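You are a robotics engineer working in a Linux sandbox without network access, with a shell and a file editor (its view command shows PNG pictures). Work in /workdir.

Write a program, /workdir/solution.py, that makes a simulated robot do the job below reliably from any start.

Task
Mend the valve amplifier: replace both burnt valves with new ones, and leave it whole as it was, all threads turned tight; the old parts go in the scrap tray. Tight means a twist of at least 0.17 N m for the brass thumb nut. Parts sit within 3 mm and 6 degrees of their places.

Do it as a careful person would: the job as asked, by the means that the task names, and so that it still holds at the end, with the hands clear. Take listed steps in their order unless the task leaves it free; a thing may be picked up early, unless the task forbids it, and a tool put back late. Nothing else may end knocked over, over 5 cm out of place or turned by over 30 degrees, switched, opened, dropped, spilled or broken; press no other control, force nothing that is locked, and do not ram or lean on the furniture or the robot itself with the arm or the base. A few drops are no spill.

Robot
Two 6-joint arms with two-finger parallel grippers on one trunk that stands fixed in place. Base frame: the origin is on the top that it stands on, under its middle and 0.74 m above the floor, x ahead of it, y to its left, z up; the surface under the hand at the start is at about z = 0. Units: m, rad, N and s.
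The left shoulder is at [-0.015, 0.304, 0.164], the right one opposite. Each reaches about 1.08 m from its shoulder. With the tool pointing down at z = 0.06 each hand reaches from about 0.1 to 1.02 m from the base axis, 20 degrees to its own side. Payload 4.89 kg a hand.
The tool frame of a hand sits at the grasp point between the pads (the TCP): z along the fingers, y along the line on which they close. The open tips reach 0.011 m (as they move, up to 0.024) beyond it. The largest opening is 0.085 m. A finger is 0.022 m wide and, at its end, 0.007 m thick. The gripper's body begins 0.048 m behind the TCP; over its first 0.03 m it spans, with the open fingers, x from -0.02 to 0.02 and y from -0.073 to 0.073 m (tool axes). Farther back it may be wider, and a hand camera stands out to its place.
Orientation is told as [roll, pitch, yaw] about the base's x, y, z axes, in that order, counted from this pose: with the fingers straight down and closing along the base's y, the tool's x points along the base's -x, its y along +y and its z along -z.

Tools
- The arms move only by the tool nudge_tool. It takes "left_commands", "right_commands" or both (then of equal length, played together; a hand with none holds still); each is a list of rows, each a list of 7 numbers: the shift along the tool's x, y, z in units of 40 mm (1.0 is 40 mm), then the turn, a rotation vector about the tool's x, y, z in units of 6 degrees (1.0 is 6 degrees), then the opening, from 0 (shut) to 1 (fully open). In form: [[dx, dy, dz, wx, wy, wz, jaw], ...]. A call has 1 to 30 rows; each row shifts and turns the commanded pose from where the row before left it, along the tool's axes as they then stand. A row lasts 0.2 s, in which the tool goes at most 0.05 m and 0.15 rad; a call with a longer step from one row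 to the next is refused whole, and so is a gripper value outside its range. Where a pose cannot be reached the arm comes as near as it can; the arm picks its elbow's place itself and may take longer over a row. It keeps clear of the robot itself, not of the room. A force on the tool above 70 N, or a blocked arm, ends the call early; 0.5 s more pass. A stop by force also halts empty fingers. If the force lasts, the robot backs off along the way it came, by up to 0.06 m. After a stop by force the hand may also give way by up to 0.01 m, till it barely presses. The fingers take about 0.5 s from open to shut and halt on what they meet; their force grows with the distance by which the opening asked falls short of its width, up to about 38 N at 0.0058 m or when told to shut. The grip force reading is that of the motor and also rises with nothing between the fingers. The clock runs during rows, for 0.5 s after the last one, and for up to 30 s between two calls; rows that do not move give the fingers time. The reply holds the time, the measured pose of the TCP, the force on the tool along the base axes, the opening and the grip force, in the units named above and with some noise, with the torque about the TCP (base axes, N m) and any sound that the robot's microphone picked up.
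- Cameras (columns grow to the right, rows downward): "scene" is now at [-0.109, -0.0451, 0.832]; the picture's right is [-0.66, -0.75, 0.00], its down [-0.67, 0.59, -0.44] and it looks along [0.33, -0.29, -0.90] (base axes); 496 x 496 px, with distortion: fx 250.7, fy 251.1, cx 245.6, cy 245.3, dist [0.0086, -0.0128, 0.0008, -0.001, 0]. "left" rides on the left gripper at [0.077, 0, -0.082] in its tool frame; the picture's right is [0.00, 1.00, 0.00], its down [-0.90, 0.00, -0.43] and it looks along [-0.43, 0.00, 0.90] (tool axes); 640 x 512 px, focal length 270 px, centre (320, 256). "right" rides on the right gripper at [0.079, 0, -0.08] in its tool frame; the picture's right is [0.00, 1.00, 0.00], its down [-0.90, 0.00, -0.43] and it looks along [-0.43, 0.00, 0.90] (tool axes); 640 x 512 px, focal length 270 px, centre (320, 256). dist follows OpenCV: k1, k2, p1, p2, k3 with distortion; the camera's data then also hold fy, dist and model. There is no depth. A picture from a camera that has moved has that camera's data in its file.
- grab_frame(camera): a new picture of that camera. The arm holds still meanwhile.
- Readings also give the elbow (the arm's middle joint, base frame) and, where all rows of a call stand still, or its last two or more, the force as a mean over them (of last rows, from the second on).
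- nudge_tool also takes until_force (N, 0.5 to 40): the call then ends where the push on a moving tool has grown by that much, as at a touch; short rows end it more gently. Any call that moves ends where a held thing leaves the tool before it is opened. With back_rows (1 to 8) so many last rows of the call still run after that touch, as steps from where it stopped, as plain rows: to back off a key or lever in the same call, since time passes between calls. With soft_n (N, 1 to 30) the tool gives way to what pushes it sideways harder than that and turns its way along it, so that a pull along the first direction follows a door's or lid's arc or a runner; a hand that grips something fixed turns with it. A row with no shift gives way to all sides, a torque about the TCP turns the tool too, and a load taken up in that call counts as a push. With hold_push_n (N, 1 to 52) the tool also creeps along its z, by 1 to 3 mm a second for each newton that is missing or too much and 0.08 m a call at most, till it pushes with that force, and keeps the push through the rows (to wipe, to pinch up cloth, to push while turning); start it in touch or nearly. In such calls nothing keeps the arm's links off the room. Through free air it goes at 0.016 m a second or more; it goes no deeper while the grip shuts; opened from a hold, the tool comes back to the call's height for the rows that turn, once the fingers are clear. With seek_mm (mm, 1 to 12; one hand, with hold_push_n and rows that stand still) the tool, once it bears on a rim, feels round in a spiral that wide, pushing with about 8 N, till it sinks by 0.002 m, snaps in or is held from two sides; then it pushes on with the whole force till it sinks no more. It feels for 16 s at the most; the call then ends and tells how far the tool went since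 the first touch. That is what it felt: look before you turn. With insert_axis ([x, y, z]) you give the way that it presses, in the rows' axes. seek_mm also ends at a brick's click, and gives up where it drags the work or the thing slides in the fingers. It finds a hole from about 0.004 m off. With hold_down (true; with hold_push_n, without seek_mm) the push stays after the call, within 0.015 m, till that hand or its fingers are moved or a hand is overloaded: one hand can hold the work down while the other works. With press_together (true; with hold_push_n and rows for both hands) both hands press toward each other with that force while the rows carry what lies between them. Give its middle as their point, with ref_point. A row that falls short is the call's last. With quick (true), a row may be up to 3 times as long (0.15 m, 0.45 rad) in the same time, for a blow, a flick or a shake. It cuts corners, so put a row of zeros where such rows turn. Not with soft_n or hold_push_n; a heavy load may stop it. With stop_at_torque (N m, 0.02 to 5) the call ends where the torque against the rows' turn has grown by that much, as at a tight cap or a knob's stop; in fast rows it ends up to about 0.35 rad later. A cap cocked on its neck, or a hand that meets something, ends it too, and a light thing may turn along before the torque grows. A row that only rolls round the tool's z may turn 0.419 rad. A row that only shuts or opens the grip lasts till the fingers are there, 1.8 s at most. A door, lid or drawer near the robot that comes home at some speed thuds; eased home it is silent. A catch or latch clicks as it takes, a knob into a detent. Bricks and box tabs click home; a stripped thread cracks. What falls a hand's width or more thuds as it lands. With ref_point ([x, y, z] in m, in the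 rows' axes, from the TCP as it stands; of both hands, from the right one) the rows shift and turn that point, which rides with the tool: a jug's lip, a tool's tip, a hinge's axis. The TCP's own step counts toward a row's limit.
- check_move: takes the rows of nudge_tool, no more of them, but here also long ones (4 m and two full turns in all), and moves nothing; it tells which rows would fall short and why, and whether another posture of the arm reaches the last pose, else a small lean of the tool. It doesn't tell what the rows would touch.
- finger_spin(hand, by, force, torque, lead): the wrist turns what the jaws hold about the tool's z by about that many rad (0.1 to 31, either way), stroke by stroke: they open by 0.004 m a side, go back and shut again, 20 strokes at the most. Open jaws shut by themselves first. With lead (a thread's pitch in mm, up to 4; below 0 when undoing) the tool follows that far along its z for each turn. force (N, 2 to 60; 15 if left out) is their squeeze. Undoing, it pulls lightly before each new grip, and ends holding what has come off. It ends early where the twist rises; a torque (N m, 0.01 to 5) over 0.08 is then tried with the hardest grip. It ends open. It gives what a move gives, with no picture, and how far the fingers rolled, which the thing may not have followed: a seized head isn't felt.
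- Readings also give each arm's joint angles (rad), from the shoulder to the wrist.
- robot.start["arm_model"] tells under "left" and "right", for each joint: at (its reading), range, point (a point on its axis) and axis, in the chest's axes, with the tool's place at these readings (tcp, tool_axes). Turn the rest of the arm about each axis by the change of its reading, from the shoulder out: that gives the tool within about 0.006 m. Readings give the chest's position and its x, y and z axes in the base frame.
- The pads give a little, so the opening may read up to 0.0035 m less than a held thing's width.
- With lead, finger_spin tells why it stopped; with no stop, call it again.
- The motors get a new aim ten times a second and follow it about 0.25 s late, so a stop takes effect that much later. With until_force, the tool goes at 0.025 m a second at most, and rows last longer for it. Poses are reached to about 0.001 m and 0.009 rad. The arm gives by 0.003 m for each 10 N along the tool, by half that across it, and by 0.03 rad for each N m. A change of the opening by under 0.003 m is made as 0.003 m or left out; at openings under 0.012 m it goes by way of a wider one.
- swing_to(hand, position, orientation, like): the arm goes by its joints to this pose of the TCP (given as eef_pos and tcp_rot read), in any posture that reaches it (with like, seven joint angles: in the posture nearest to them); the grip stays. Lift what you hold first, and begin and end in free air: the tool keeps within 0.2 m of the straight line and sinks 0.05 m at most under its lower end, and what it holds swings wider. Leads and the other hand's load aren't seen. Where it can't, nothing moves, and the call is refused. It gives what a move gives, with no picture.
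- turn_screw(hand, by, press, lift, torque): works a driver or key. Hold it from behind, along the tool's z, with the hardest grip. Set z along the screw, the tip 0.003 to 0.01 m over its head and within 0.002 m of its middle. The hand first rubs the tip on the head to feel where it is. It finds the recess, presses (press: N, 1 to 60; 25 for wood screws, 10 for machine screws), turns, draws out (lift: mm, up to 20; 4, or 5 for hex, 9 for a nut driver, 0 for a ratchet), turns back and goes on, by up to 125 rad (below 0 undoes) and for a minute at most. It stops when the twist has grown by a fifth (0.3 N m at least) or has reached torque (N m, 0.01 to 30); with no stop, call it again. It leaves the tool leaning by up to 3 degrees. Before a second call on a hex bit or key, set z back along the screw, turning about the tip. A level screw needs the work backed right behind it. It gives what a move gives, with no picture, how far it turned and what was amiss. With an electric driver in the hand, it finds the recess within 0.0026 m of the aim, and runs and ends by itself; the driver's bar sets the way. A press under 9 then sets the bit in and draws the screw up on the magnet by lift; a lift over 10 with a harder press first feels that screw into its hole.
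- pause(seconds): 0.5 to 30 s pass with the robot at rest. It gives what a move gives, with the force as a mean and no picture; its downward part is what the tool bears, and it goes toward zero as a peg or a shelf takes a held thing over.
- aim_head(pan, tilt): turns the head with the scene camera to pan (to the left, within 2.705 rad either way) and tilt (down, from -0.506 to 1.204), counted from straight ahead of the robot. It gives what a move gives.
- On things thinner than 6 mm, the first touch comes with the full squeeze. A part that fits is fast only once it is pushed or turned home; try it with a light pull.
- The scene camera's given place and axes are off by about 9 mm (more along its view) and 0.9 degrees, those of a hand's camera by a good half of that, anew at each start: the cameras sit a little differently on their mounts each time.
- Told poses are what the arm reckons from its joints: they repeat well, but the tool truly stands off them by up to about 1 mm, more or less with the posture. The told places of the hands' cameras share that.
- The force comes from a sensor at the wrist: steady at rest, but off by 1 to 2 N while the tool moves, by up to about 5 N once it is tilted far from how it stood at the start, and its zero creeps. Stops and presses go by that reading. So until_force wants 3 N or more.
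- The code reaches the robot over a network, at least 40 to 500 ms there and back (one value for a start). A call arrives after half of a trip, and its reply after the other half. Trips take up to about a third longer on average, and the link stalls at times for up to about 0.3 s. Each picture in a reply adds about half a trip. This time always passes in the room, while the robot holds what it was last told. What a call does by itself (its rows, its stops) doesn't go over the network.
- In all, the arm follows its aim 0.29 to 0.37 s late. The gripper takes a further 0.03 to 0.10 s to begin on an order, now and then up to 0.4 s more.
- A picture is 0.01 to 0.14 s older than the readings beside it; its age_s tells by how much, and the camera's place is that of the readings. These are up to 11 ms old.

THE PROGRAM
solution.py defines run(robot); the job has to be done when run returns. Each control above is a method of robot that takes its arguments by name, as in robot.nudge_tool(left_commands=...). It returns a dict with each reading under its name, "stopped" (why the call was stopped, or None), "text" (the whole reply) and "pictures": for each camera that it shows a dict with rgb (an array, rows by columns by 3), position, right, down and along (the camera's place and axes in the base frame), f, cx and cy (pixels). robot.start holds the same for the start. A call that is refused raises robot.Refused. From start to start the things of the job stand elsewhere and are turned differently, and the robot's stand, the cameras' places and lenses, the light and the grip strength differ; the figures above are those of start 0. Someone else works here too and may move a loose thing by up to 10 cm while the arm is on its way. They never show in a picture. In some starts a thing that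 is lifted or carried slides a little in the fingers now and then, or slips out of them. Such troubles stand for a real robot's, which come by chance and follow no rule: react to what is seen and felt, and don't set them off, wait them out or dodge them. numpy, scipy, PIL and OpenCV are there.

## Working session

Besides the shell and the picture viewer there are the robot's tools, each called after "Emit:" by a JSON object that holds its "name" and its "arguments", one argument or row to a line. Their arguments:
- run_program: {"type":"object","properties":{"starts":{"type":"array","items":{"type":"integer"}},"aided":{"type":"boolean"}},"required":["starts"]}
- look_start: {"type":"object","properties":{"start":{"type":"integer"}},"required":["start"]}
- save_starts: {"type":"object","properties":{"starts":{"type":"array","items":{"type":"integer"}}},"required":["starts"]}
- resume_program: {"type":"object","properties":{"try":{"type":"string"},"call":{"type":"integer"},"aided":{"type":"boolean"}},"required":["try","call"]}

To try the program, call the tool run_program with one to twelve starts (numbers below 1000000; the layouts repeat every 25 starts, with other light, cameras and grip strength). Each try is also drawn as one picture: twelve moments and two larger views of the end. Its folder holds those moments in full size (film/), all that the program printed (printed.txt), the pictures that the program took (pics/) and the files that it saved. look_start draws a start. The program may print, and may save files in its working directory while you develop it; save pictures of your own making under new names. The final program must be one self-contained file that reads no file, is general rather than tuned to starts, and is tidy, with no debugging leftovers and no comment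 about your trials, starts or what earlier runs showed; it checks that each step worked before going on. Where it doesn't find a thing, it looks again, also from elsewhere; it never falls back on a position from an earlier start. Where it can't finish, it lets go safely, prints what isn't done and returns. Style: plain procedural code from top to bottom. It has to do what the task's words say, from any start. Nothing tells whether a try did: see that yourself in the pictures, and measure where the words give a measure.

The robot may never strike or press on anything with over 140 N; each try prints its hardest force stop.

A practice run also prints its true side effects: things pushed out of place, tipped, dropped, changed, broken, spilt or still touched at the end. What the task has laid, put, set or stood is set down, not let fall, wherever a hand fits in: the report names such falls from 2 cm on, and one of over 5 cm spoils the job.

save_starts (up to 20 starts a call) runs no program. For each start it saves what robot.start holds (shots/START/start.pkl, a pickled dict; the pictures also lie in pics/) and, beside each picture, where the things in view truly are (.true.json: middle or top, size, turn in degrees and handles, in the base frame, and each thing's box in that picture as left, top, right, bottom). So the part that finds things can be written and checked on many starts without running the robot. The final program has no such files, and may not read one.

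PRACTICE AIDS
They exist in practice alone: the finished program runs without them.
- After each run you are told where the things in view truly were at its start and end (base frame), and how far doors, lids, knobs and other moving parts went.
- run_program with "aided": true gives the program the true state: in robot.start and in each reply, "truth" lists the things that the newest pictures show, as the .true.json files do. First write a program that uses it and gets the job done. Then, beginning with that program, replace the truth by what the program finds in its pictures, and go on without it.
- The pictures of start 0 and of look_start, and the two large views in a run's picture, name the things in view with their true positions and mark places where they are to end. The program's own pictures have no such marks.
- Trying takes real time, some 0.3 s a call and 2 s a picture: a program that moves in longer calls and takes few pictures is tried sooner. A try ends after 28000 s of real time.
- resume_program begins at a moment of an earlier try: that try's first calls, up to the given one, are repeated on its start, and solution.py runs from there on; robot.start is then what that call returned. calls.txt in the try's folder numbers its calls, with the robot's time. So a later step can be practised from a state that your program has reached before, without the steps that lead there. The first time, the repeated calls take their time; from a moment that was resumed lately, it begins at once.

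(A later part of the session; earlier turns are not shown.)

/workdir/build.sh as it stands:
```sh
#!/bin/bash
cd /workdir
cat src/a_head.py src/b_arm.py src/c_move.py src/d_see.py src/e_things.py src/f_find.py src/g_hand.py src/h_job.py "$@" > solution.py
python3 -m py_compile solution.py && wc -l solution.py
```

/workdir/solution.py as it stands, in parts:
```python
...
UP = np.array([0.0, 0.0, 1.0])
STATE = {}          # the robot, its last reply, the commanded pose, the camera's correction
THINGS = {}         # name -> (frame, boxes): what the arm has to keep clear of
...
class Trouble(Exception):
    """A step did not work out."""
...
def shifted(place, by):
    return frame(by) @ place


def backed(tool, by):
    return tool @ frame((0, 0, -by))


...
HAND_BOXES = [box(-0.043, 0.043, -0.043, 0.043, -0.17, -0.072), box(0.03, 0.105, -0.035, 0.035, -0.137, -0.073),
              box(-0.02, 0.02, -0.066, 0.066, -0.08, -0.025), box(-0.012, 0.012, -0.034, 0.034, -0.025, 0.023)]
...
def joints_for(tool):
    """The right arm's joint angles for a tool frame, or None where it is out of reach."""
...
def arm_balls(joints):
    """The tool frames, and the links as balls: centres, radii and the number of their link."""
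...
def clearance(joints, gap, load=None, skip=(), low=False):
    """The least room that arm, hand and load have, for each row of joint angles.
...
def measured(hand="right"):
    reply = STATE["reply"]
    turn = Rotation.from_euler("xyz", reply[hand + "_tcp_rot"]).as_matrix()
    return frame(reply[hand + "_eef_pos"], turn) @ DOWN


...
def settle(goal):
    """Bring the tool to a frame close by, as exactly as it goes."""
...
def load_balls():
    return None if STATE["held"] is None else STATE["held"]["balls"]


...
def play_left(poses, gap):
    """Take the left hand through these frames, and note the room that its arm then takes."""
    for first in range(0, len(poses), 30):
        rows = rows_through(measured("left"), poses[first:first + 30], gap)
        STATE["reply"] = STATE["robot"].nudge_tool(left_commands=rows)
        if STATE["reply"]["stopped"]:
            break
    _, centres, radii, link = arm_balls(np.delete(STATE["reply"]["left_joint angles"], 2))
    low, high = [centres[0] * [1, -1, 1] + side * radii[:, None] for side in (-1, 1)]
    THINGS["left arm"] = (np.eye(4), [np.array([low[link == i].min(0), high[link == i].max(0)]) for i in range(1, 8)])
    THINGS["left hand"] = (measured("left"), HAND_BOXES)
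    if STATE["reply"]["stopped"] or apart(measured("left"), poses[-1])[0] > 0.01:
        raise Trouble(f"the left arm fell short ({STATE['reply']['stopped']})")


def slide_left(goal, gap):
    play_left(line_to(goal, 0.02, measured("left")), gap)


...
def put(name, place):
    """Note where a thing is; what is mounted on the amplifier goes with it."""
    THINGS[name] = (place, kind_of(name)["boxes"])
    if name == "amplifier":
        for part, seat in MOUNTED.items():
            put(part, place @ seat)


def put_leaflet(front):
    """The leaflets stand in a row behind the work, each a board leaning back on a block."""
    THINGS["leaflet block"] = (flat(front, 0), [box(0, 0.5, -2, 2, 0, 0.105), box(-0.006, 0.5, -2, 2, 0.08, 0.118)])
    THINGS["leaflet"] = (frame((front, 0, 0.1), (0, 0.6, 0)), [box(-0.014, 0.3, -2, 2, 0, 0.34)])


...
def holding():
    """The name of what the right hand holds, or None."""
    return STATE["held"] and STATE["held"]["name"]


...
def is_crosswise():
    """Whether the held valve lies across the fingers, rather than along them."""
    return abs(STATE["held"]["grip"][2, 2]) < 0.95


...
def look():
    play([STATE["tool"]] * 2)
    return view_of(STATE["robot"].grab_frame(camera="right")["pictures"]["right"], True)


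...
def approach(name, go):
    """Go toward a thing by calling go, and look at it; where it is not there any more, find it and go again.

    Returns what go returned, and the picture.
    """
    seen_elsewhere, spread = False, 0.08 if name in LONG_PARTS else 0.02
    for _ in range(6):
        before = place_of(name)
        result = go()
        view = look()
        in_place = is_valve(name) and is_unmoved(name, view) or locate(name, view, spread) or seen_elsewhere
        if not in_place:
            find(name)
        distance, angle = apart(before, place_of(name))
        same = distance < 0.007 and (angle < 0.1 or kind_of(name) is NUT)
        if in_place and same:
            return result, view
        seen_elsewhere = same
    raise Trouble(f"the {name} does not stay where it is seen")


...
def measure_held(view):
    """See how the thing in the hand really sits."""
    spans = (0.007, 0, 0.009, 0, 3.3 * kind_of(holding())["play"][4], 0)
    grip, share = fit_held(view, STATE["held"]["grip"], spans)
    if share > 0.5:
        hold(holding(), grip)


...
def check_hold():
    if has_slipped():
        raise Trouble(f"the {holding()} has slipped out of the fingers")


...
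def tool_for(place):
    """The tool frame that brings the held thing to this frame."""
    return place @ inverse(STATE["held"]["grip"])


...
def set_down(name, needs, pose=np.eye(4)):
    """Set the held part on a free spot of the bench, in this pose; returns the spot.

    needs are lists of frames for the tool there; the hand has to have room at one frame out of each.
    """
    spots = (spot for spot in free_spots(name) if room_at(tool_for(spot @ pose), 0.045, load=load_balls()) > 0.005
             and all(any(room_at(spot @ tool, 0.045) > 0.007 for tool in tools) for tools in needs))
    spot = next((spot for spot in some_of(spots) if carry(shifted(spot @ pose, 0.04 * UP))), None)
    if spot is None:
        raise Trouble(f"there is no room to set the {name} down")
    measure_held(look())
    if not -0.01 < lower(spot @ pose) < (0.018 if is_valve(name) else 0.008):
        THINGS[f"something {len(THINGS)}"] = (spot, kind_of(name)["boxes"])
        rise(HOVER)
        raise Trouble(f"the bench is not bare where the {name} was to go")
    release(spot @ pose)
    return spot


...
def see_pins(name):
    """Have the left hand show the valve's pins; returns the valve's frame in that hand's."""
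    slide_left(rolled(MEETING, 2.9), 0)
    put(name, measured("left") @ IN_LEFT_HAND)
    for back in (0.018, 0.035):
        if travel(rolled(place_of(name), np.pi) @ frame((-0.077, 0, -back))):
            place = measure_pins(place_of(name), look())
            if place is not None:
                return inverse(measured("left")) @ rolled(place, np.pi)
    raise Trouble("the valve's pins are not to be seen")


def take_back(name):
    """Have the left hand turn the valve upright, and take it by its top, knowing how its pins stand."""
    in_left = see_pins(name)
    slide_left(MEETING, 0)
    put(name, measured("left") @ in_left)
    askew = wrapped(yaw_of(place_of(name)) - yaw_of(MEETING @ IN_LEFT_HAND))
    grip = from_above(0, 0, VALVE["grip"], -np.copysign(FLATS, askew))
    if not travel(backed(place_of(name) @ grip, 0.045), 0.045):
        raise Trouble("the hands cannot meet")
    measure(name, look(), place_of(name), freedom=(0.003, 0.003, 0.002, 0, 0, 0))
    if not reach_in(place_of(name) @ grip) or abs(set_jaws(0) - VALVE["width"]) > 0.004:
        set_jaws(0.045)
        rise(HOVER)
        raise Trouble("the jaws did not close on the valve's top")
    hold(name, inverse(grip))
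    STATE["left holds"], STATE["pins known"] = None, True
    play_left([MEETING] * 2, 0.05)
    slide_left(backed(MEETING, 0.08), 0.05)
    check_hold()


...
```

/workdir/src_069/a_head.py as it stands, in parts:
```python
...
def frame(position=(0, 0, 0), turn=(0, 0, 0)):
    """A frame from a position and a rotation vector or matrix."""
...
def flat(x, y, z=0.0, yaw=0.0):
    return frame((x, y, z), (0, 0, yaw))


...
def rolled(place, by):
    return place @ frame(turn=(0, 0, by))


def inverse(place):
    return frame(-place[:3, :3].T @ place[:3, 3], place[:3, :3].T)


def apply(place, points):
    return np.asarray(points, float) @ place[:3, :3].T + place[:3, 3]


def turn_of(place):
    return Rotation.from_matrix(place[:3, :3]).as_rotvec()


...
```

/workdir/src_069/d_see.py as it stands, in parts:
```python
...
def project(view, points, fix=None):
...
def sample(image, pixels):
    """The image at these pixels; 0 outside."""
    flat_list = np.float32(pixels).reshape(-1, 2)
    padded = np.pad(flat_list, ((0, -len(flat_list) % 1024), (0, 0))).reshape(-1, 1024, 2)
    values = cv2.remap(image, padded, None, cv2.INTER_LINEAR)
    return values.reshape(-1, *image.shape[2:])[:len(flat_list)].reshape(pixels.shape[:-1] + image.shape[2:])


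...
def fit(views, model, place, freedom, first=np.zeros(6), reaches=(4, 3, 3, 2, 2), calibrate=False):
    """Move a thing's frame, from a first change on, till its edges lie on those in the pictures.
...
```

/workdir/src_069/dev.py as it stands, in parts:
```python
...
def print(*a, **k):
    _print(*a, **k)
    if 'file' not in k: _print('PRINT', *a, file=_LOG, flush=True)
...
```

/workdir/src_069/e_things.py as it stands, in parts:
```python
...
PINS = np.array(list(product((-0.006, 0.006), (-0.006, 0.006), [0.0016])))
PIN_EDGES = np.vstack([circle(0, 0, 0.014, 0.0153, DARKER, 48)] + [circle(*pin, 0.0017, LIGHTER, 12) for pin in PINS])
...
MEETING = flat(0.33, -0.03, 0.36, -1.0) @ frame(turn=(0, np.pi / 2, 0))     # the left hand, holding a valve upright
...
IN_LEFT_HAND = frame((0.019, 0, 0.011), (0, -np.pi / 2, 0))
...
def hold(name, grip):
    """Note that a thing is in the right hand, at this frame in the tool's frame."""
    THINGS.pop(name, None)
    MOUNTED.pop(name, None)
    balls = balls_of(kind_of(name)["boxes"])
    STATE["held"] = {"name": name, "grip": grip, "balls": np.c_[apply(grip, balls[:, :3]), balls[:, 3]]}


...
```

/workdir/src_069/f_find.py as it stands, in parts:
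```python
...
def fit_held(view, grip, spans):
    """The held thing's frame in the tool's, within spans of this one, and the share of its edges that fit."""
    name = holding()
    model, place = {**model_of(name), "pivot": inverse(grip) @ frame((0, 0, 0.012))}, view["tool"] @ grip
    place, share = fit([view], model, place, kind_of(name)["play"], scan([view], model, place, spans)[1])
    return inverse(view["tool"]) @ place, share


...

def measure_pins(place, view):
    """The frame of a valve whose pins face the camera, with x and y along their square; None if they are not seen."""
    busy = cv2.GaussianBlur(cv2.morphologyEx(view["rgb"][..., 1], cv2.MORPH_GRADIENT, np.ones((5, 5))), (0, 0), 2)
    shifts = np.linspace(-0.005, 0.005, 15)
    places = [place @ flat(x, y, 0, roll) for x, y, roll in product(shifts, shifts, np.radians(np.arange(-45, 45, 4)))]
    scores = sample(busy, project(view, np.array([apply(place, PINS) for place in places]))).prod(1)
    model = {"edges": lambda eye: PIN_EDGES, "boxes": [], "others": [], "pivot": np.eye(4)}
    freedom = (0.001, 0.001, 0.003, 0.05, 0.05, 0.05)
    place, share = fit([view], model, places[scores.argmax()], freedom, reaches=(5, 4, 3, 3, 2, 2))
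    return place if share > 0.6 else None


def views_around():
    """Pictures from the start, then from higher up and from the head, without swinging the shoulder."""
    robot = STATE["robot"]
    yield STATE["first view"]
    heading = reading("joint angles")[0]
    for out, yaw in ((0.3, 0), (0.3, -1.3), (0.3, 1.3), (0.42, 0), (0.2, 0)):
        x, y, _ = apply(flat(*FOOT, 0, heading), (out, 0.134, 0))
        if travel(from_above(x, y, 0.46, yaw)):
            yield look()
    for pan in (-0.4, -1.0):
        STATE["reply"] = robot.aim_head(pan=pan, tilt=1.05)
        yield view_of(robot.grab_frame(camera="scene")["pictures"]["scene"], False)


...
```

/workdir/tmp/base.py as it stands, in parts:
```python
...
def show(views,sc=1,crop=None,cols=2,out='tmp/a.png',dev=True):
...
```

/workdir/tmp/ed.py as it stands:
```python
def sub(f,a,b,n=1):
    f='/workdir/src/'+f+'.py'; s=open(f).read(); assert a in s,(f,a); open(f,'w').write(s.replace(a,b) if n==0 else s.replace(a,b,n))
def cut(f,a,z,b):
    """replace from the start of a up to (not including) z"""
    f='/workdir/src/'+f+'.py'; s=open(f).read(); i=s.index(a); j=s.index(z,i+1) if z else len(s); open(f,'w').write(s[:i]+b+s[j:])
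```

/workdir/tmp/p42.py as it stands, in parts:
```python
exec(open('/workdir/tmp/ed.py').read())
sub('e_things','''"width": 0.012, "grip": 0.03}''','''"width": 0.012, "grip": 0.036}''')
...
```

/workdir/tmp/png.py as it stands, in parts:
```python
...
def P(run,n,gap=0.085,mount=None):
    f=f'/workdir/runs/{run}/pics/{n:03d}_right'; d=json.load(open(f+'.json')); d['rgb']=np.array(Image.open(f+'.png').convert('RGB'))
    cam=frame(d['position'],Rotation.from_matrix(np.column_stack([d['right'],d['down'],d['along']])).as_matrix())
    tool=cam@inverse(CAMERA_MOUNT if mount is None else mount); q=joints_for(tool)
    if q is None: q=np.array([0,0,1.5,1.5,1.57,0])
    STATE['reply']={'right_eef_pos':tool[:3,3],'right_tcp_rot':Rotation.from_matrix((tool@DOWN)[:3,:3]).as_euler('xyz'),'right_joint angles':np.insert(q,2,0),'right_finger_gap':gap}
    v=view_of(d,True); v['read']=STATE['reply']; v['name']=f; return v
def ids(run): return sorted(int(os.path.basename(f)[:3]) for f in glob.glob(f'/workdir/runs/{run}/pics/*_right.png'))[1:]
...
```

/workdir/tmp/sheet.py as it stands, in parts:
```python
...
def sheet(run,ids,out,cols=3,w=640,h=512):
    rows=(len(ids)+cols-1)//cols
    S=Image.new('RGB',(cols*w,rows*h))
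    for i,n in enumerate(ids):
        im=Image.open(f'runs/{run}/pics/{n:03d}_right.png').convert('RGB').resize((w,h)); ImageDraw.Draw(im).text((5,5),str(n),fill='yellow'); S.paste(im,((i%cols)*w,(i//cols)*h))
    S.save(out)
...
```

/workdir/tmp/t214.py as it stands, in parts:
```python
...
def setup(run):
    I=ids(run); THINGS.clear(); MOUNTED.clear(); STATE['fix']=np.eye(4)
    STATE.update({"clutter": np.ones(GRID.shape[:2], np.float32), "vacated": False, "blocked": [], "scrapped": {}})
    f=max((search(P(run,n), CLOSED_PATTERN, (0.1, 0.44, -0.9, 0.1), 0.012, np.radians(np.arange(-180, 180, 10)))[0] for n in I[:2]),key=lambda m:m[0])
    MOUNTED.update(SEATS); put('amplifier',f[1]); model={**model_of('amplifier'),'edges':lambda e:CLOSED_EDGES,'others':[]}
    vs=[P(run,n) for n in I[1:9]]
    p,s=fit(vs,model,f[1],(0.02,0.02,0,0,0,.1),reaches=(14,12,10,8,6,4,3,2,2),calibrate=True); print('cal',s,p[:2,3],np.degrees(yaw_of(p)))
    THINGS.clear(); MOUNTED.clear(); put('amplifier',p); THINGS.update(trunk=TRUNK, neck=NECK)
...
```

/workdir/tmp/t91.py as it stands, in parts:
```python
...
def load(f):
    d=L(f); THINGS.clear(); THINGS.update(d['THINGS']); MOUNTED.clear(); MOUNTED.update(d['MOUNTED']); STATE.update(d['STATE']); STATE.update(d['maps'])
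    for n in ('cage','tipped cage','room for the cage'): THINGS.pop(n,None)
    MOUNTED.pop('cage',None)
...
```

View /workdir/tmp/a.png

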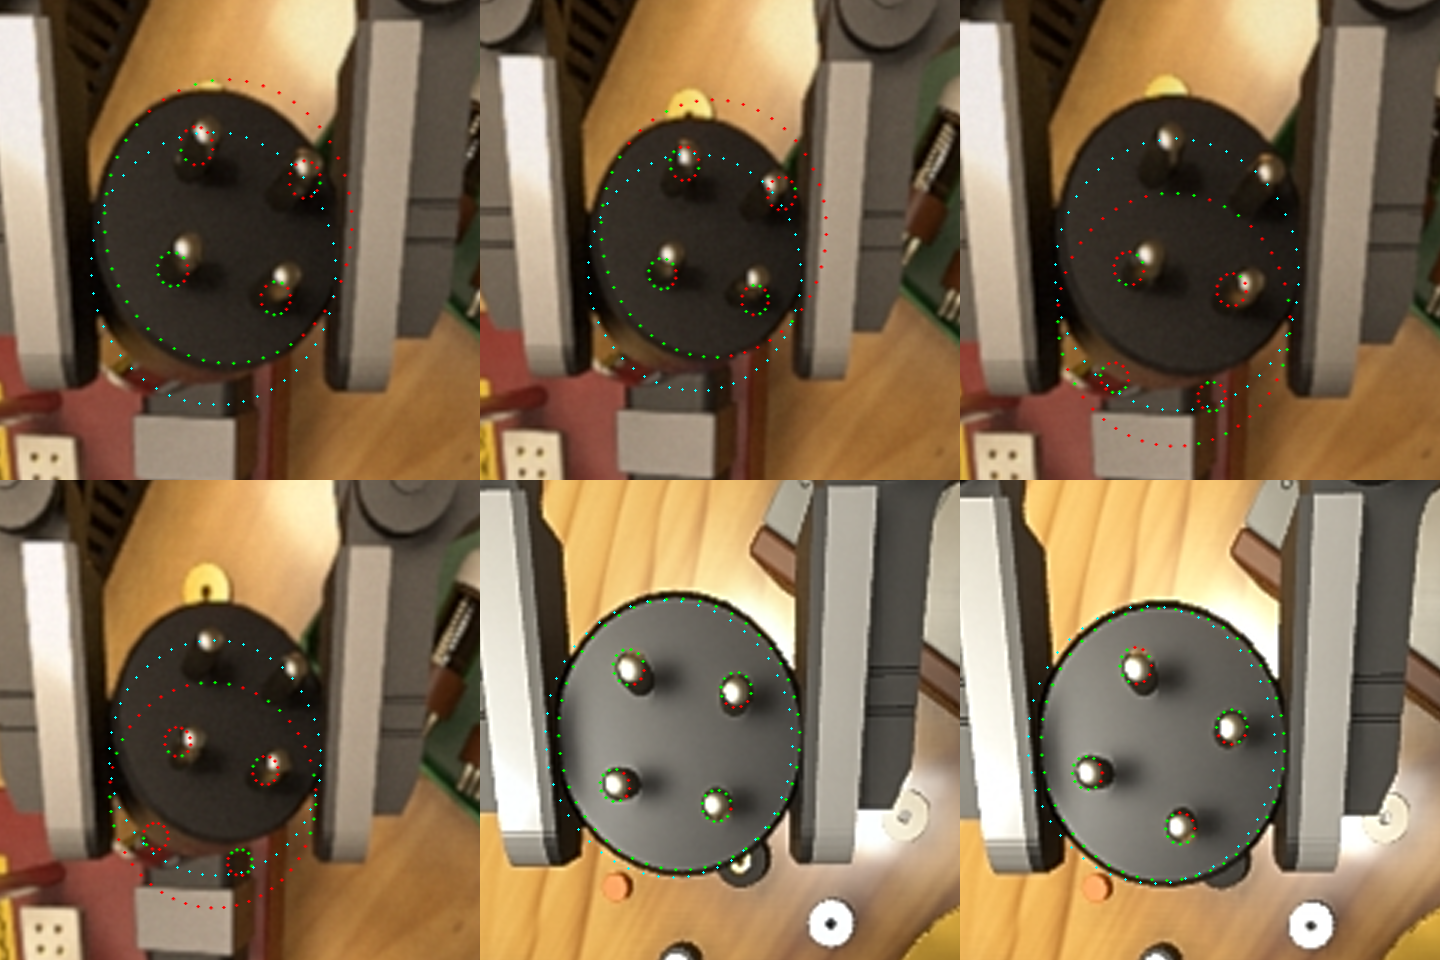

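```bash
cd /workdir && cat > tmp/p43.py <<'E'
exec(open('/workdir/tmp/ed.py').read())
cut('f_find','def measure_pins(','def views_around():','''def fit_pins(place, view):
    """The frame near this one of a valve whose pins face the camera, with x and y along their square, and the share."""
    busy = cv2.GaussianBlur(cv2.morphologyEx(view["rgb"][..., 1], cv2.MORPH_GRADIENT, np.ones((5, 5))), (0, 0), 2)
    shifts = np.linspace(-0.005, 0.005, 15)
    places = [place @ flat(x, y, 0, roll) for x, y, roll in product(shifts, shifts, np.radians(np.arange(-45, 45, 4)))]
    scores = sample(busy, project(view, np.array([apply(place, PINS) for place in places]))).prod(1)
    model = {"edges": lambda eye: PIN_EDGES, "boxes": [], "others": [], "pivot": np.eye(4)}
    freedom = (0.001, 0.001, 0.003, 0.05, 0.05, 0.05)
    return fit([view], model, places[scores.argmax()], freedom, reaches=(5, 4, 3, 3, 2, 2))


def measure_pins(place, view):
    """The frame of a valve that shows its pins, straight or else tilted in the fingers; None if they are not seen."""
    for tilts in ([0], np.linspace(-0.36, 0.36, 7)):
        places = [place @ frame((0, 0, 0.022), (a, b, 0)) @ frame((0, 0, -0.022)) for a, b in product(tilts, tilts)]
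        best, share = max((fit_pins(place, view) for place in places), key=lambda item: item[1])
        if share > 0.6:
            return best
    return None


''')
E
python tmp/p43.py
cat > tmp/t240b.py <<'E'
__name__='x'; exec(open('tmp/t214.py').read())
run='069_start240'; setup(run); ims=[]
place0=rolled(MEETING,2.9)@IN_LEFT_HAND
for n in (289,293,299,303):
    v=P(run,n,0.045); t=time.time(); r=measure_pins(place0,v); t=time.time()-t
    if r is None: print(n,None); continue
    model = {"edges": lambda eye: PIN_EDGES, "boxes": [], "others": [], "pivot": np.eye(4)}
    _,share=fit([v],model,r,(1e-5,)*6,reaches=(2,))
    print(n,round(share,2),(inverse(place0)@r)[:3,3]*1e3,np.degrees(turn_of(inverse(place0)@r)),'middle',apply(r,(0,0,.041)),round(t,1))
    ims+=show([v],sc=3,crop=(240,30,400,190),out=None)
sheet(ims,4)
E
cat > tmp/t240c.py <<'E'
__name__='x'; exec(open('tmp/t214.py').read())
run='069_start240'; setup(run); ims=[]
v=P(run,261,0.028); place=rolled(rolled(MEETING,np.pi/2)@IN_LEFT_HAND,-2.2); g0=inverse(v['tool'])@place; print(g0)
for n in (261,275):
    v=P(run,n,0.028); hold('spare 0',g0)
    for pitch in np.arange(-.6,.61,.15):
        g=frame((0,0,.012),(0,pitch,0))@frame((0,0,-.012))@g0
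        g1,s=fit_held(v,g,(0.007,0,0.009,0,.1,0)); d=g1@inverse(g0)
        print(n,round(pitch,2),round(s,2),np.degrees(turn_of(d)).round(1),(apply(g1,(0,0,.058))*1e3).round(1))
        if abs(pitch)<.01 or s>.6: ims+=show([v],sc=2,crop=(230,150,390,390),out=None)
sheet(ims,6,'tmp/b.png')
E
(python tmp/t240b.py > tmp/o1.txt 2>&1 &  python tmp/t240c.py > tmp/o2.txt 2>&1; wait); cat tmp/o1.txt tmp/o2.txt
```

```text
cal 0.9215813350615684 [ 0.2379 -0.2707] -59.36301815042918
289 None
293 0.62 [-5.361  -1.9132  7.146 ] [-4.7989  1.0066 12.5351] middle [ 0.3261 -0.0396  0.3322] 4.2
299 None
303 None
cal 0.9215813350615684 [ 0.2379 -0.2707] -59.36301815042918
[[-0.107  -0.0021 -0.9943  0.0639]
 [-0.0031  1.     -0.0018 -0.0007]
 [ 0.9943  0.0029 -0.107   0.0206]
 [ 0.      0.      0.      1.    ]]
261 -0.6 0.37 [ -0.3 -36.    0.5] [ 0.5 -0.3 24.6]
261 -0.45 0.39 [ -0.6 -26.3   1.4] [ 0.6  0.1 24.2]
261 -0.3 0.4 [ -0.2 -15.4   0.4] [ 2.8 -0.5 20.7]
261 -0.15 0.41 [-0.2 -8.8  0.5] [ 4.6 -0.3 18.7]
261 0.0 0.38 [-0.1 -0.9  0.1] [ 2.9 -0.2 19.2]
261 0.15 0.38 [-0.1  8.5  0.8] [ 2.2 -0.1 18.2]
261 0.3 0.32 [-0.1 18.  -0.6] [ 3.  -0.3 15.5]
261 0.45 0.38 [-0.2 28.  -1.1] [ 6.3 -0.6 10. ]
261 0.6 0.37 [ 0.1 31.7  0.6] [ 7.6 -0.6  8.2]
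275 -0.6 0.77 [ -0.1 -30.1   0.4] [ 8.2 -0.7 11.3]
275 -0.45 0.74 [ -0.2 -26.8   0.6] [ 7.7 -0.7 12.2]
275 -0.3 0.51 [ -0.2 -20.9   0.7] [ 6.9 -0.8 15.2]
275 -0.15 0.32 [ -0.1 -11.    0.6] [ 5.8 -0.8 20.6]
275 0.0 0.32 [ 0.1  0.4 -0.9] [ 7.2 -0.8 18.5]
275 0.15 0.41 [ 0.   9.5 -1.4] [ 5.9 -0.9 20. ]
275 0.3 0.4 [-0.  17.3  0.6] [ 7.  -0.4 16.2]
275 0.45 0.4 [-0.  24.7  0.5] [ 7.7 -0.4 17.2]
275 0.6 0.33 [ 0.1 33.7  0.6] [11.  -0.7 11.4]
```

View /workdir/tmp/a.png

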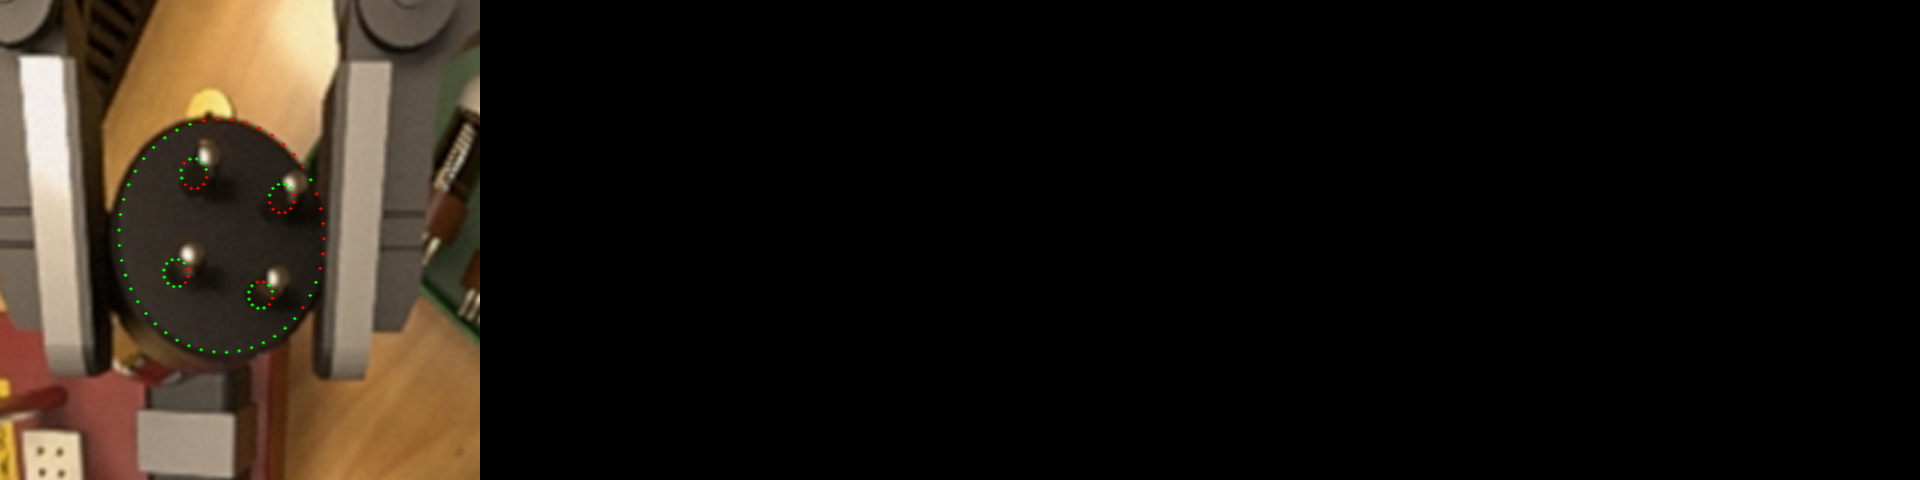

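View /workdir/tmp/b.png

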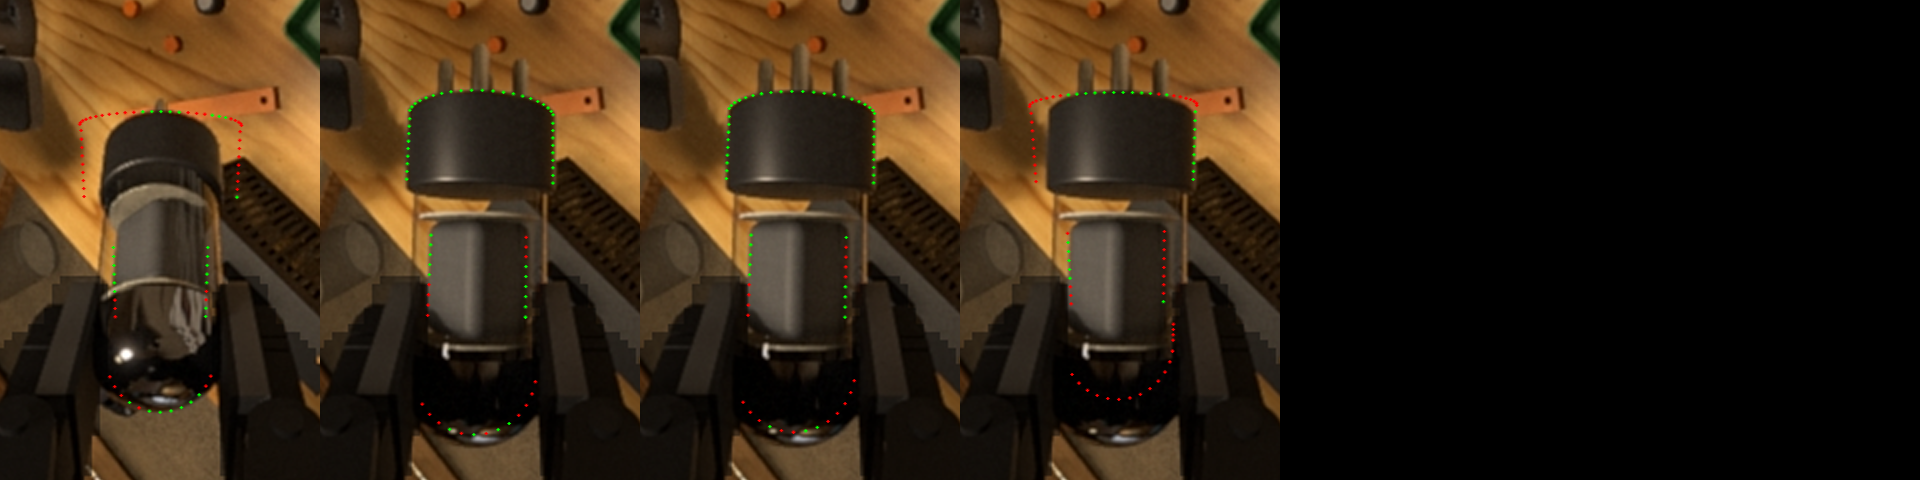

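```bash
cd /workdir && cp src_069/f_find.py src/f_find.py && cat > tmp/t_ho.py <<'E'
__name__='x'; exec(open('tmp/t214.py').read())
import io,contextlib
for run in sys.argv[1:]:
    try:
        with contextlib.redirect_stdout(io.StringIO()): setup(run)
    except Exception as e: print(run,'setup',e); continue
    for n in ids(run):
        d=json.load(open(f'runs/{run}/pics/{n:03d}_right.json'))
        if abs(d['position'][2]-0.44)>0.06 or np.hypot(d['position'][0]-.33,d['position'][1]+.04)>0.1: continue
        v=P(run,n,0.028)
        for turn in (-2.2,-2.5,-1.9):
            g0=inverse(v['tool'])@rolled(rolled(MEETING,np.pi/2)@IN_LEFT_HAND,turn)
            if np.linalg.norm(apply(g0,(0,0,.058))-(0,0,.014))<.015 and abs(g0[2,2])<.8 and abs(g0[1,2])<.05: break
        else: continue
        hold('spare 0',g0); out=[]
        for pitch in np.arange(-8,3)*.15:
            g=frame((0,0,.012),(0,pitch,0))@frame((0,0,-.012))@g0
            g1,s=fit_held(v,g,(0.007,0,0.009,0,.1,0)); out.append((s,np.degrees(turn_of(g1@inverse(g0))[1])))
        print(run[-3:],n,f'z{apply(g0,(0,0,.058))[2]*1e3:.0f}',' '.join(f'{s:.2f}' for s,a in out),'| nominal',round(out[8][1]),'best',round(max(out)[1]),flush=True)
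E
(python tmp/t_ho.py 069_start240 069_start233 069_start234 069_start235 069_start236 069_start237 > tmp/o1.txt 2>&1 &  python tmp/t_ho.py 069_start220 069_start238 069_start239 069_start241 069_start242 069_start243 > tmp/o2.txt 2>&1; wait); cat tmp/o1.txt tmp/o2.txt
```

```text
240 261 z14 0.74 0.61 0.67 0.60 0.37 0.39 0.40 0.41 0.38 0.38 0.32 | nominal -1 best -63
240 275 z15 0.53 0.41 0.37 0.59 0.81 0.79 0.59 0.43 0.35 0.44 0.38 | nominal -1 best -30
233 268 z17 0.15 0.16 0.09 0.32 0.40 0.36 0.41 0.73 0.70 0.65 0.48 | nominal -3 best -5
234 279 z17 0.32 0.40 0.40 0.49 0.49 0.47 0.46 0.70 0.62 0.69 0.44 | nominal 0 best -7
234 336 z12 0.25 0.29 0.31 0.41 0.45 0.40 0.38 0.39 0.59 0.62 0.34 | nominal 4 best 7
235 249 z13 0.23 0.27 0.33 0.39 0.41 0.56 0.54 0.69 0.64 0.66 0.51 | nominal 2 best -7
235 306 z17 0.16 0.38 0.45 0.50 0.48 0.49 0.52 0.64 0.65 0.60 0.47 | nominal -1 best -1
236 310 z13 0.34 0.41 0.43 0.42 0.43 0.59 0.64 0.63 0.68 0.68 0.54 | nominal 2 best 2
236 369 z12 0.24 0.34 0.34 0.49 0.49 0.43 0.49 0.63 0.65 0.60 0.62 | nominal 0 best 0
237 329 z15 0.41 0.36 0.41 0.49 0.56 0.56 0.53 0.63 0.60 0.61 0.46 | nominal 1 best -8
220 343 z19 0.39 0.35 0.40 0.48 0.50 0.54 0.69 0.64 0.65 0.54 0.55 | nominal -1 best -15
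220 400 z11 0.26 0.40 0.54 0.64 0.67 0.57 0.42 0.52 0.66 0.45 0.41 | nominal 0 best -34
238 296 z18 0.30 0.30 0.32 0.33 0.45 0.47 0.48 0.65 0.68 0.56 0.48 | nominal -4 best -4
238 374 z17 0.26 0.25 0.30 0.37 0.45 0.45 0.42 0.56 0.58 0.55 0.42 | nominal -3 best -3
239 231 z14 0.37 0.38 0.48 0.60 0.69 0.69 0.65 0.70 0.68 0.63 0.52 | nominal 1 best -7
239 287 z13 0.24 0.38 0.40 0.65 0.61 0.69 0.60 0.70 0.64 0.61 0.46 | nominal 2 best -7
241 274 z12 0.37 0.38 0.41 0.51 0.54 0.45 0.49 0.69 0.70 0.69 0.60 | nominal -4 best -4
242 265 z11 0.24 0.33 0.27 0.34 0.31 0.33 0.43 0.65 0.57 0.59 0.40 | nominal 0 best -5
242 347 z15 0.44 0.45 0.45 0.42 0.47 0.44 0.43 0.72 0.63 0.58 0.56 | nominal 0 best -7
243 286 z15 0.41 0.28 0.41 0.51 0.53 0.52 0.79 0.95 0.95 0.69 0.51 | nominal -3 best -5
243 344 z12 0.34 0.44 0.38 0.41 0.43 0.59 0.61 0.65 0.66 0.59 0.67 | nominal -4 best 16
```

```bash
cd /workdir && cat > tmp/p44.py <<'E'
exec(open('/workdir/tmp/ed.py').read())
sub('f_find','''def measure_pins(place, view):''','''def has_swung(view):
    """Whether the held valve has swung far round between the finger tips; how it sits now is then noted."""
    grip, spans = shifted(STATE["held"]["grip"], -0.012 * UP), (0.007, 0, 0.009, 0, 0.1, 0)
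    fits = {angle: fit_held(view, frame(0.012 * UP, (0, angle, 0)) @ grip, spans) for angle in np.arange(-9, 10) * 0.15}
    angle = max(fits, key=lambda angle: fits[angle][1] + 0.25 * (angle == 0))
    if angle:
        hold(holding(), fits[angle][0])
    return angle != 0


def measure_pins(place, view):''')
sub('h_job','''    measure_held(look())
    settle(tool_for(place))
''','''    view = look()
    check_hold()
    if is_crosswise() and has_swung(view):
        raise Trouble("the valve has swung round in the fingers")
    measure_held(view)
    settle(tool_for(place))
''')
sub('h_job','''returns the valve's frame in that hand's."""''','''returns its frame in that hand's, or None if they are not seen."""''')
sub('h_job','''                return inverse(measured("left")) @ rolled(place, np.pi)
    raise Trouble("the valve's pins are not to be seen")
''','''                return inverse(measured("left")) @ rolled(place, np.pi)
    return None
''')
sub('h_job','''    """Have the left hand turn the valve upright, and take it by its top, knowing how its pins stand."""
    in_left = see_pins(name)
    slide_left(MEETING, 0)
    put(name, measured("left") @ in_left)
''','''    """See how the valve's pins stand, have the left hand turn it upright, and take it by its top."""
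    in_left = see_pins(name)
    slide_left(MEETING, 0)
    put(name, measured("left") @ (IN_LEFT_HAND if in_left is None else in_left))
''')
sub('h_job','''STATE["pins known"] = None, True''','''STATE["pins known"] = None, in_left is not None''')
sub('h_job','''        take_back(name)
    seat = min(''','''        take_back(name)
    if not STATE["pins known"]:
        raise Trouble("the valve's pins were not to be seen")
    seat = min(''')
E
python tmp/p44.py; ./build.sh; awk 'length>120{print FILENAME": "FNR}' solution.py
cat > tmp/t_feas.py <<'E'
__name__='x'; exec(open('tmp/t214.py').read())
run='069_start240'; setup(run); put_leaflet(0.39)
v=P(run,261,0.028); meeting=rolled(MEETING,np.pi/2); g0=inverse(v['tool'])@rolled(meeting@IN_LEFT_HAND,-2.2)
hold('spare 0',g0); t=time.time(); print(has_swung(v), time.time()-t, STATE['held']['grip'], is_crosswise())
mirror=np.diag([1,-1,1,1])
def left_at(tool):
    q=joints_for(mirror@tool@mirror); _, centres, radii, link = arm_balls(q)
    low, high = [centres[0] * [1, -1, 1] + side * radii[:, None] for side in (-1, 1)]
    THINGS["left arm"] = (np.eye(4), [np.array([low[link == i].min(0), high[link == i].max(0)]) for i in range(1, 8)]); THINGS["left hand"] = (tool, HAND_BOXES)
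for flip in (0,np.pi):
  for a in (0,-.3,-.55,-.8,-1.1):
    g=flat(0,0,0,flip)@frame((0,0,.012),(0,a,0))@frame((0,0,-.012))@g0; hold('spare 0',g); out=[]
    for turn in (-2.2,-2.5,-1.9):
        q=joints_for(tool_for(rolled(meeting@IN_LEFT_HAND,turn)))
        if q is None: out.append(None); continue
        left_at(backed(meeting,.08)); c=clearance(q,.028,load_balls())[0]; left_at(meeting); out.append((round(c*1e3),round(clearance(q,.028)[0]*1e3)))
    print(round(flip),a,out)
E
python tmp/t_feas.py
```

```text
2325 solution.py
cal 0.9215813350615684 [ 0.2379 -0.2707] -59.36301815042918
True 1.7195684909820557 [[-0.9345 -0.0008 -0.356   0.0302]
 [-0.0037  1.      0.0076 -0.0012]
 [ 0.3559  0.0084 -0.9345  0.0753]
 [ 0.      0.      0.      1.    ]] True
0 0 [(53, 19), (53, 19), None]
0 -0.3 [None, (53, 20), None]
0 -0.55 [None, None, None]
0 -0.8 [(53, 20), (53, 20), (53, 20)]
0 -1.1 [(46, 21), (24, 21), (53, 21)]
3 0 [(53, 19), (53, 19), (50, 19)]
3 -0.3 [(53, 20), (53, 20), (53, 20)]
3 -0.55 [(53, 20), (53, 20), (53, 20)]
3 -0.8 [(53, 20), (53, 20), (53, 20)]
3 -1.1 [(46, 21), (24, 21), (53, 21)]
```

```bash
cd /workdir; ls; cat tmp/t_feas.py; grep -n "def hand_over" -A110 src/h_job.py
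```

```text
__pycache__
build.sh
ex1.py
ex2.py
ex3.py
ex4.py
ex5.py
ex6.py
ex7.py
ex8.py
final_059.py
final_063.py
final_065.py
final_069.py
lib0.py
pics
runs
shots
solution.py
src
src_018
src_027
src_043
src_048
src_051
src_057
src_059
src_063
src_065
src_069
start0
sv
tmp
__name__='x'; exec(open('tmp/t214.py').read())
run='069_start240'; setup(run); put_leaflet(0.39)
v=P(run,261,0.028); meeting=rolled(MEETING,np.pi/2); g0=inverse(v['tool'])@rolled(meeting@IN_LEFT_HAND,-2.2)
hold('spare 0',g0); t=time.time(); print(has_swung(v), time.time()-t, STATE['held']['grip'], is_crosswise())
mirror=np.diag([1,-1,1,1])
def left_at(tool):
    q=joints_for(mirror@tool@mirror); _, centres, radii, link = arm_balls(q)
    low, high = [centres[0] * [1, -1, 1] + side * radii[:, None] for side in (-1, 1)]
    THINGS["left arm"] = (np.eye(4), [np.array([low[link == i].min(0), high[link == i].max(0)]) for i in range(1, 8)]); THINGS["left hand"] = (tool, HAND_BOXES)
for flip in (0,np.pi):
  for a in (0,-.3,-.55,-.8,-1.1):
    g=flat(0,0,0,flip)@frame((0,0,.012),(0,a,0))@frame((0,0,-.012))@g0; hold('spare 0',g); out=[]
    for turn in (-2.2,-2.5,-1.9):
        q=joints_for(tool_for(rolled(meeting@IN_LEFT_HAND,turn)))
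        if q is None: out.append(None); continue
        left_at(backed(meeting,.08)); c=clearance(q,.028,load_balls())[0]; left_at(meeting); out.append((round(c*1e3),round(clearance(q,.028)[0]*1e3)))
    print(round(flip),a,out)
367:def hand_over(name):
368-    """Give the valve to the left hand, which takes it by its base."""
369-    meeting, turns = (rolled(MEETING, np.pi / 2), (-2.2, -2.5, -1.9)) if is_crosswise() else (MEETING, (0, 0.3, -0.3))
370-    if not is_crosswise():
371-        hold(name, inverse(from_above(0, 0, VALVE["grip"])))
372-    slide_left(backed(meeting, 0.08), 0.05)
373-    place = next(filter(carry, [rolled(meeting @ IN_LEFT_HAND, turn) for turn in turns]), None)
374-    if place is None:
375-        raise Trouble("the hands cannot meet")
376-    view = look()
377-    check_hold()
378-    if is_crosswise() and has_swung(view):
379-        raise Trouble("the valve has swung round in the fingers")
380-    measure_held(view)
381-    settle(tool_for(place))
382-    check_hold()
383-    slide_left(meeting, 0.05)
384-    play_left([meeting] * 2, 0)
385-    if abs(STATE["reply"]["left_finger_gap"] - 0.031) > 0.004:
386-        play_left([meeting] * 2, 0.05)
387-        slide_left(backed(meeting, 0.08), 0.05)
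388-        raise Trouble("the left hand did not close on the valve")
389-    STATE["left holds"] = name
390-    release(measured("left") @ IN_LEFT_HAND)
391-    slide(backed(STATE["tool"], 0.05))
392-
393-
394-def see_pins(name):
395-    """Have the left hand show the valve's pins; returns its frame in that hand's, or None if they are not seen."""
396-    slide_left(rolled(MEETING, 2.9), 0)
397-    put(name, measured("left") @ IN_LEFT_HAND)
398-    for back in (0.018, 0.035):
399-        if travel(rolled(place_of(name), np.pi) @ frame((-0.077, 0, -back))):
400-            place = measure_pins(place_of(name), look())
401-            if place is not None:
402-                return inverse(measured("left")) @ rolled(place, np.pi)
403-    return None
404-
405-
406-def take_back(name):
407-    """See how the valve's pins stand, have the left hand turn it upright, and take it by its top."""
408-    in_left = see_pins(name)
409-    slide_left(MEETING, 0)
410-    put(name, measured("left") @ (IN_LEFT_HAND if in_left is None else in_left))
411-    askew = wrapped(yaw_of(place_of(name)) - yaw_of(MEETING @ IN_LEFT_HAND))
412-    grip = from_above(0, 0, VALVE["grip"], -np.copysign(FLATS, askew))
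413-    if not travel(backed(place_of(name) @ grip, 0.045), 0.045):
414-        raise Trouble("the hands cannot meet")
415-    measure(name, look(), place_of(name), freedom=(0.003, 0.003, 0.002, 0, 0, 0))
416-    if not reach_in(place_of(name) @ grip) or abs(set_jaws(0) - VALVE["width"]) > 0.004:
417-        set_jaws(0.045)
418-        rise(HOVER)
419-        raise Trouble("the jaws did not close on the valve's top")
420-    hold(name, inverse(grip))
421-    STATE["left holds"], STATE["pins known"] = None, in_left is not None
422-    play_left([MEETING] * 2, 0.05)
423-    slide_left(backed(MEETING, 0.08), 0.05)
424-    check_hold()
425-
426-
427-def push_home(seat):
428-    """Push the held valve into a socket, trying it a little turned and shifted, till it snaps in."""
429-    for x, turn in product((0, 0.0015, -0.0015), (0, 0.06, -0.06, 0.12, -0.12, 0.19, -0.19)):
430-        line_up(shifted(seat, (0, 0.033, 0)), 0.09)
431-        place = place_of("amplifier") @ seat @ flat(x, 0, 0, turn)
432-        slide(tool_for(shifted(place, UP * 0.09)))
433-        settle(tool_for(shifted(place, UP * 0.022)))
434-        check_hold()
435-        rise(-0.03, 0.0011, until_force=26)
436-        check_hold()
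437-        if "snap" in (STATE["reply"].get("heard") or ""):
438-            return
439-        rise(0.075, 0.008)
440-    STATE["pins known"] = False
441-    raise Trouble("the valve does not snap into its socket")
442-
443-
444-def plug_in(name, socket):
445-    """Put a new valve into an empty socket."""
446-    if STATE["left holds"] is None and not (holding() and STATE["pins known"]):
447-        if holding() is None:
448-            fold_left_arm()
449-        fetch(name, 0.125 if name in MOUNTED else 0.06)
450-        bring_left_arm()
451-        hand_over(name)
452-    if STATE["left holds"]:
453-        take_back(name)
454-    if not STATE["pins known"]:
455-        raise Trouble("the valve's pins were not to be seen")
456-    seat = min((rolled(SEATS[socket], turn) for turn in (0, np.pi)),
457-               key=lambda seat: wrist_turn(tool_for(place_of("amplifier") @ seat)))
458-    push_home(seat)
459-    mount(name, seat)
460-
461-
462-def note_fall(name, hand):
463-    x, y, z = measured(hand)[:3, 3]
464-    put(name, flat(x, y, np.clip(z - 0.1, 0, DECK)) @ kind_of(name)["rest"])
465-    STATE["fallen"] = name
466-
467-
468-def recover():
469-    """After a mishap: get the hand into free air, and find what has slipped out of a hand."""
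470-    STATE["tool"] = measured()
471-    if holding() and has_slipped():
472-        note_fall(holding(), "right")
473-        STATE["held"] = None
474-    if STATE["left holds"] and STATE["reply"]["left_finger_gap"] < 0.02:
475-        note_fall(STATE["left holds"], "left")
476-        STATE["left holds"] = None
477-    if STATE["tool"][2, 3] < 0.25:
```

```bash
cd /workdir; diff final_069.py solution.py
```

```text
1269a1270,1279
> def has_swung(view):
>     """Whether the held valve has swung far round between the finger tips; how it sits now is then noted."""
>     grip, spans = shifted(STATE["held"]["grip"], -0.012 * UP), (0.007, 0, 0.009, 0, 0.1, 0)
>     fits = {angle: fit_held(view, frame(0.012 * UP, (0, angle, 0)) @ grip, spans) for angle in np.arange(-9, 10) * 0.15}
>     angle = max(fits, key=lambda angle: fits[angle][1] + 0.25 * (angle == 0))
>     if angle:
>         hold(holding(), fits[angle][0])
>     return angle != 0
> 
> 
2110c2120,2124
<     measure_held(look())
---
>     view = look()
>     check_hold()
>     if is_crosswise() and has_swung(view):
>         raise Trouble("the valve has swung round in the fingers")
>     measure_held(view)
2125c2139
<     """Have the left hand show the valve's pins; returns the valve's frame in that hand's."""
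---
>     """Have the left hand show the valve's pins; returns its frame in that hand's, or None if they are not seen."""
2133c2147
<     raise Trouble("the valve's pins are not to be seen")
---
>     return None
2137c2151
<     """Have the left hand turn the valve upright, and take it by its top, knowing how its pins stand."""
---
>     """See how the valve's pins stand, have the left hand turn it upright, and take it by its top."""
2140c2154
<     put(name, measured("left") @ in_left)
---
>     put(name, measured("left") @ (IN_LEFT_HAND if in_left is None else in_left))
2151c2165
<     STATE["left holds"], STATE["pins known"] = None, True
---
>     STATE["left holds"], STATE["pins known"] = None, in_left is not None
2183a2198,2199
>     if not STATE["pins known"]:
>         raise Trouble("the valve's pins were not to be seen")
```

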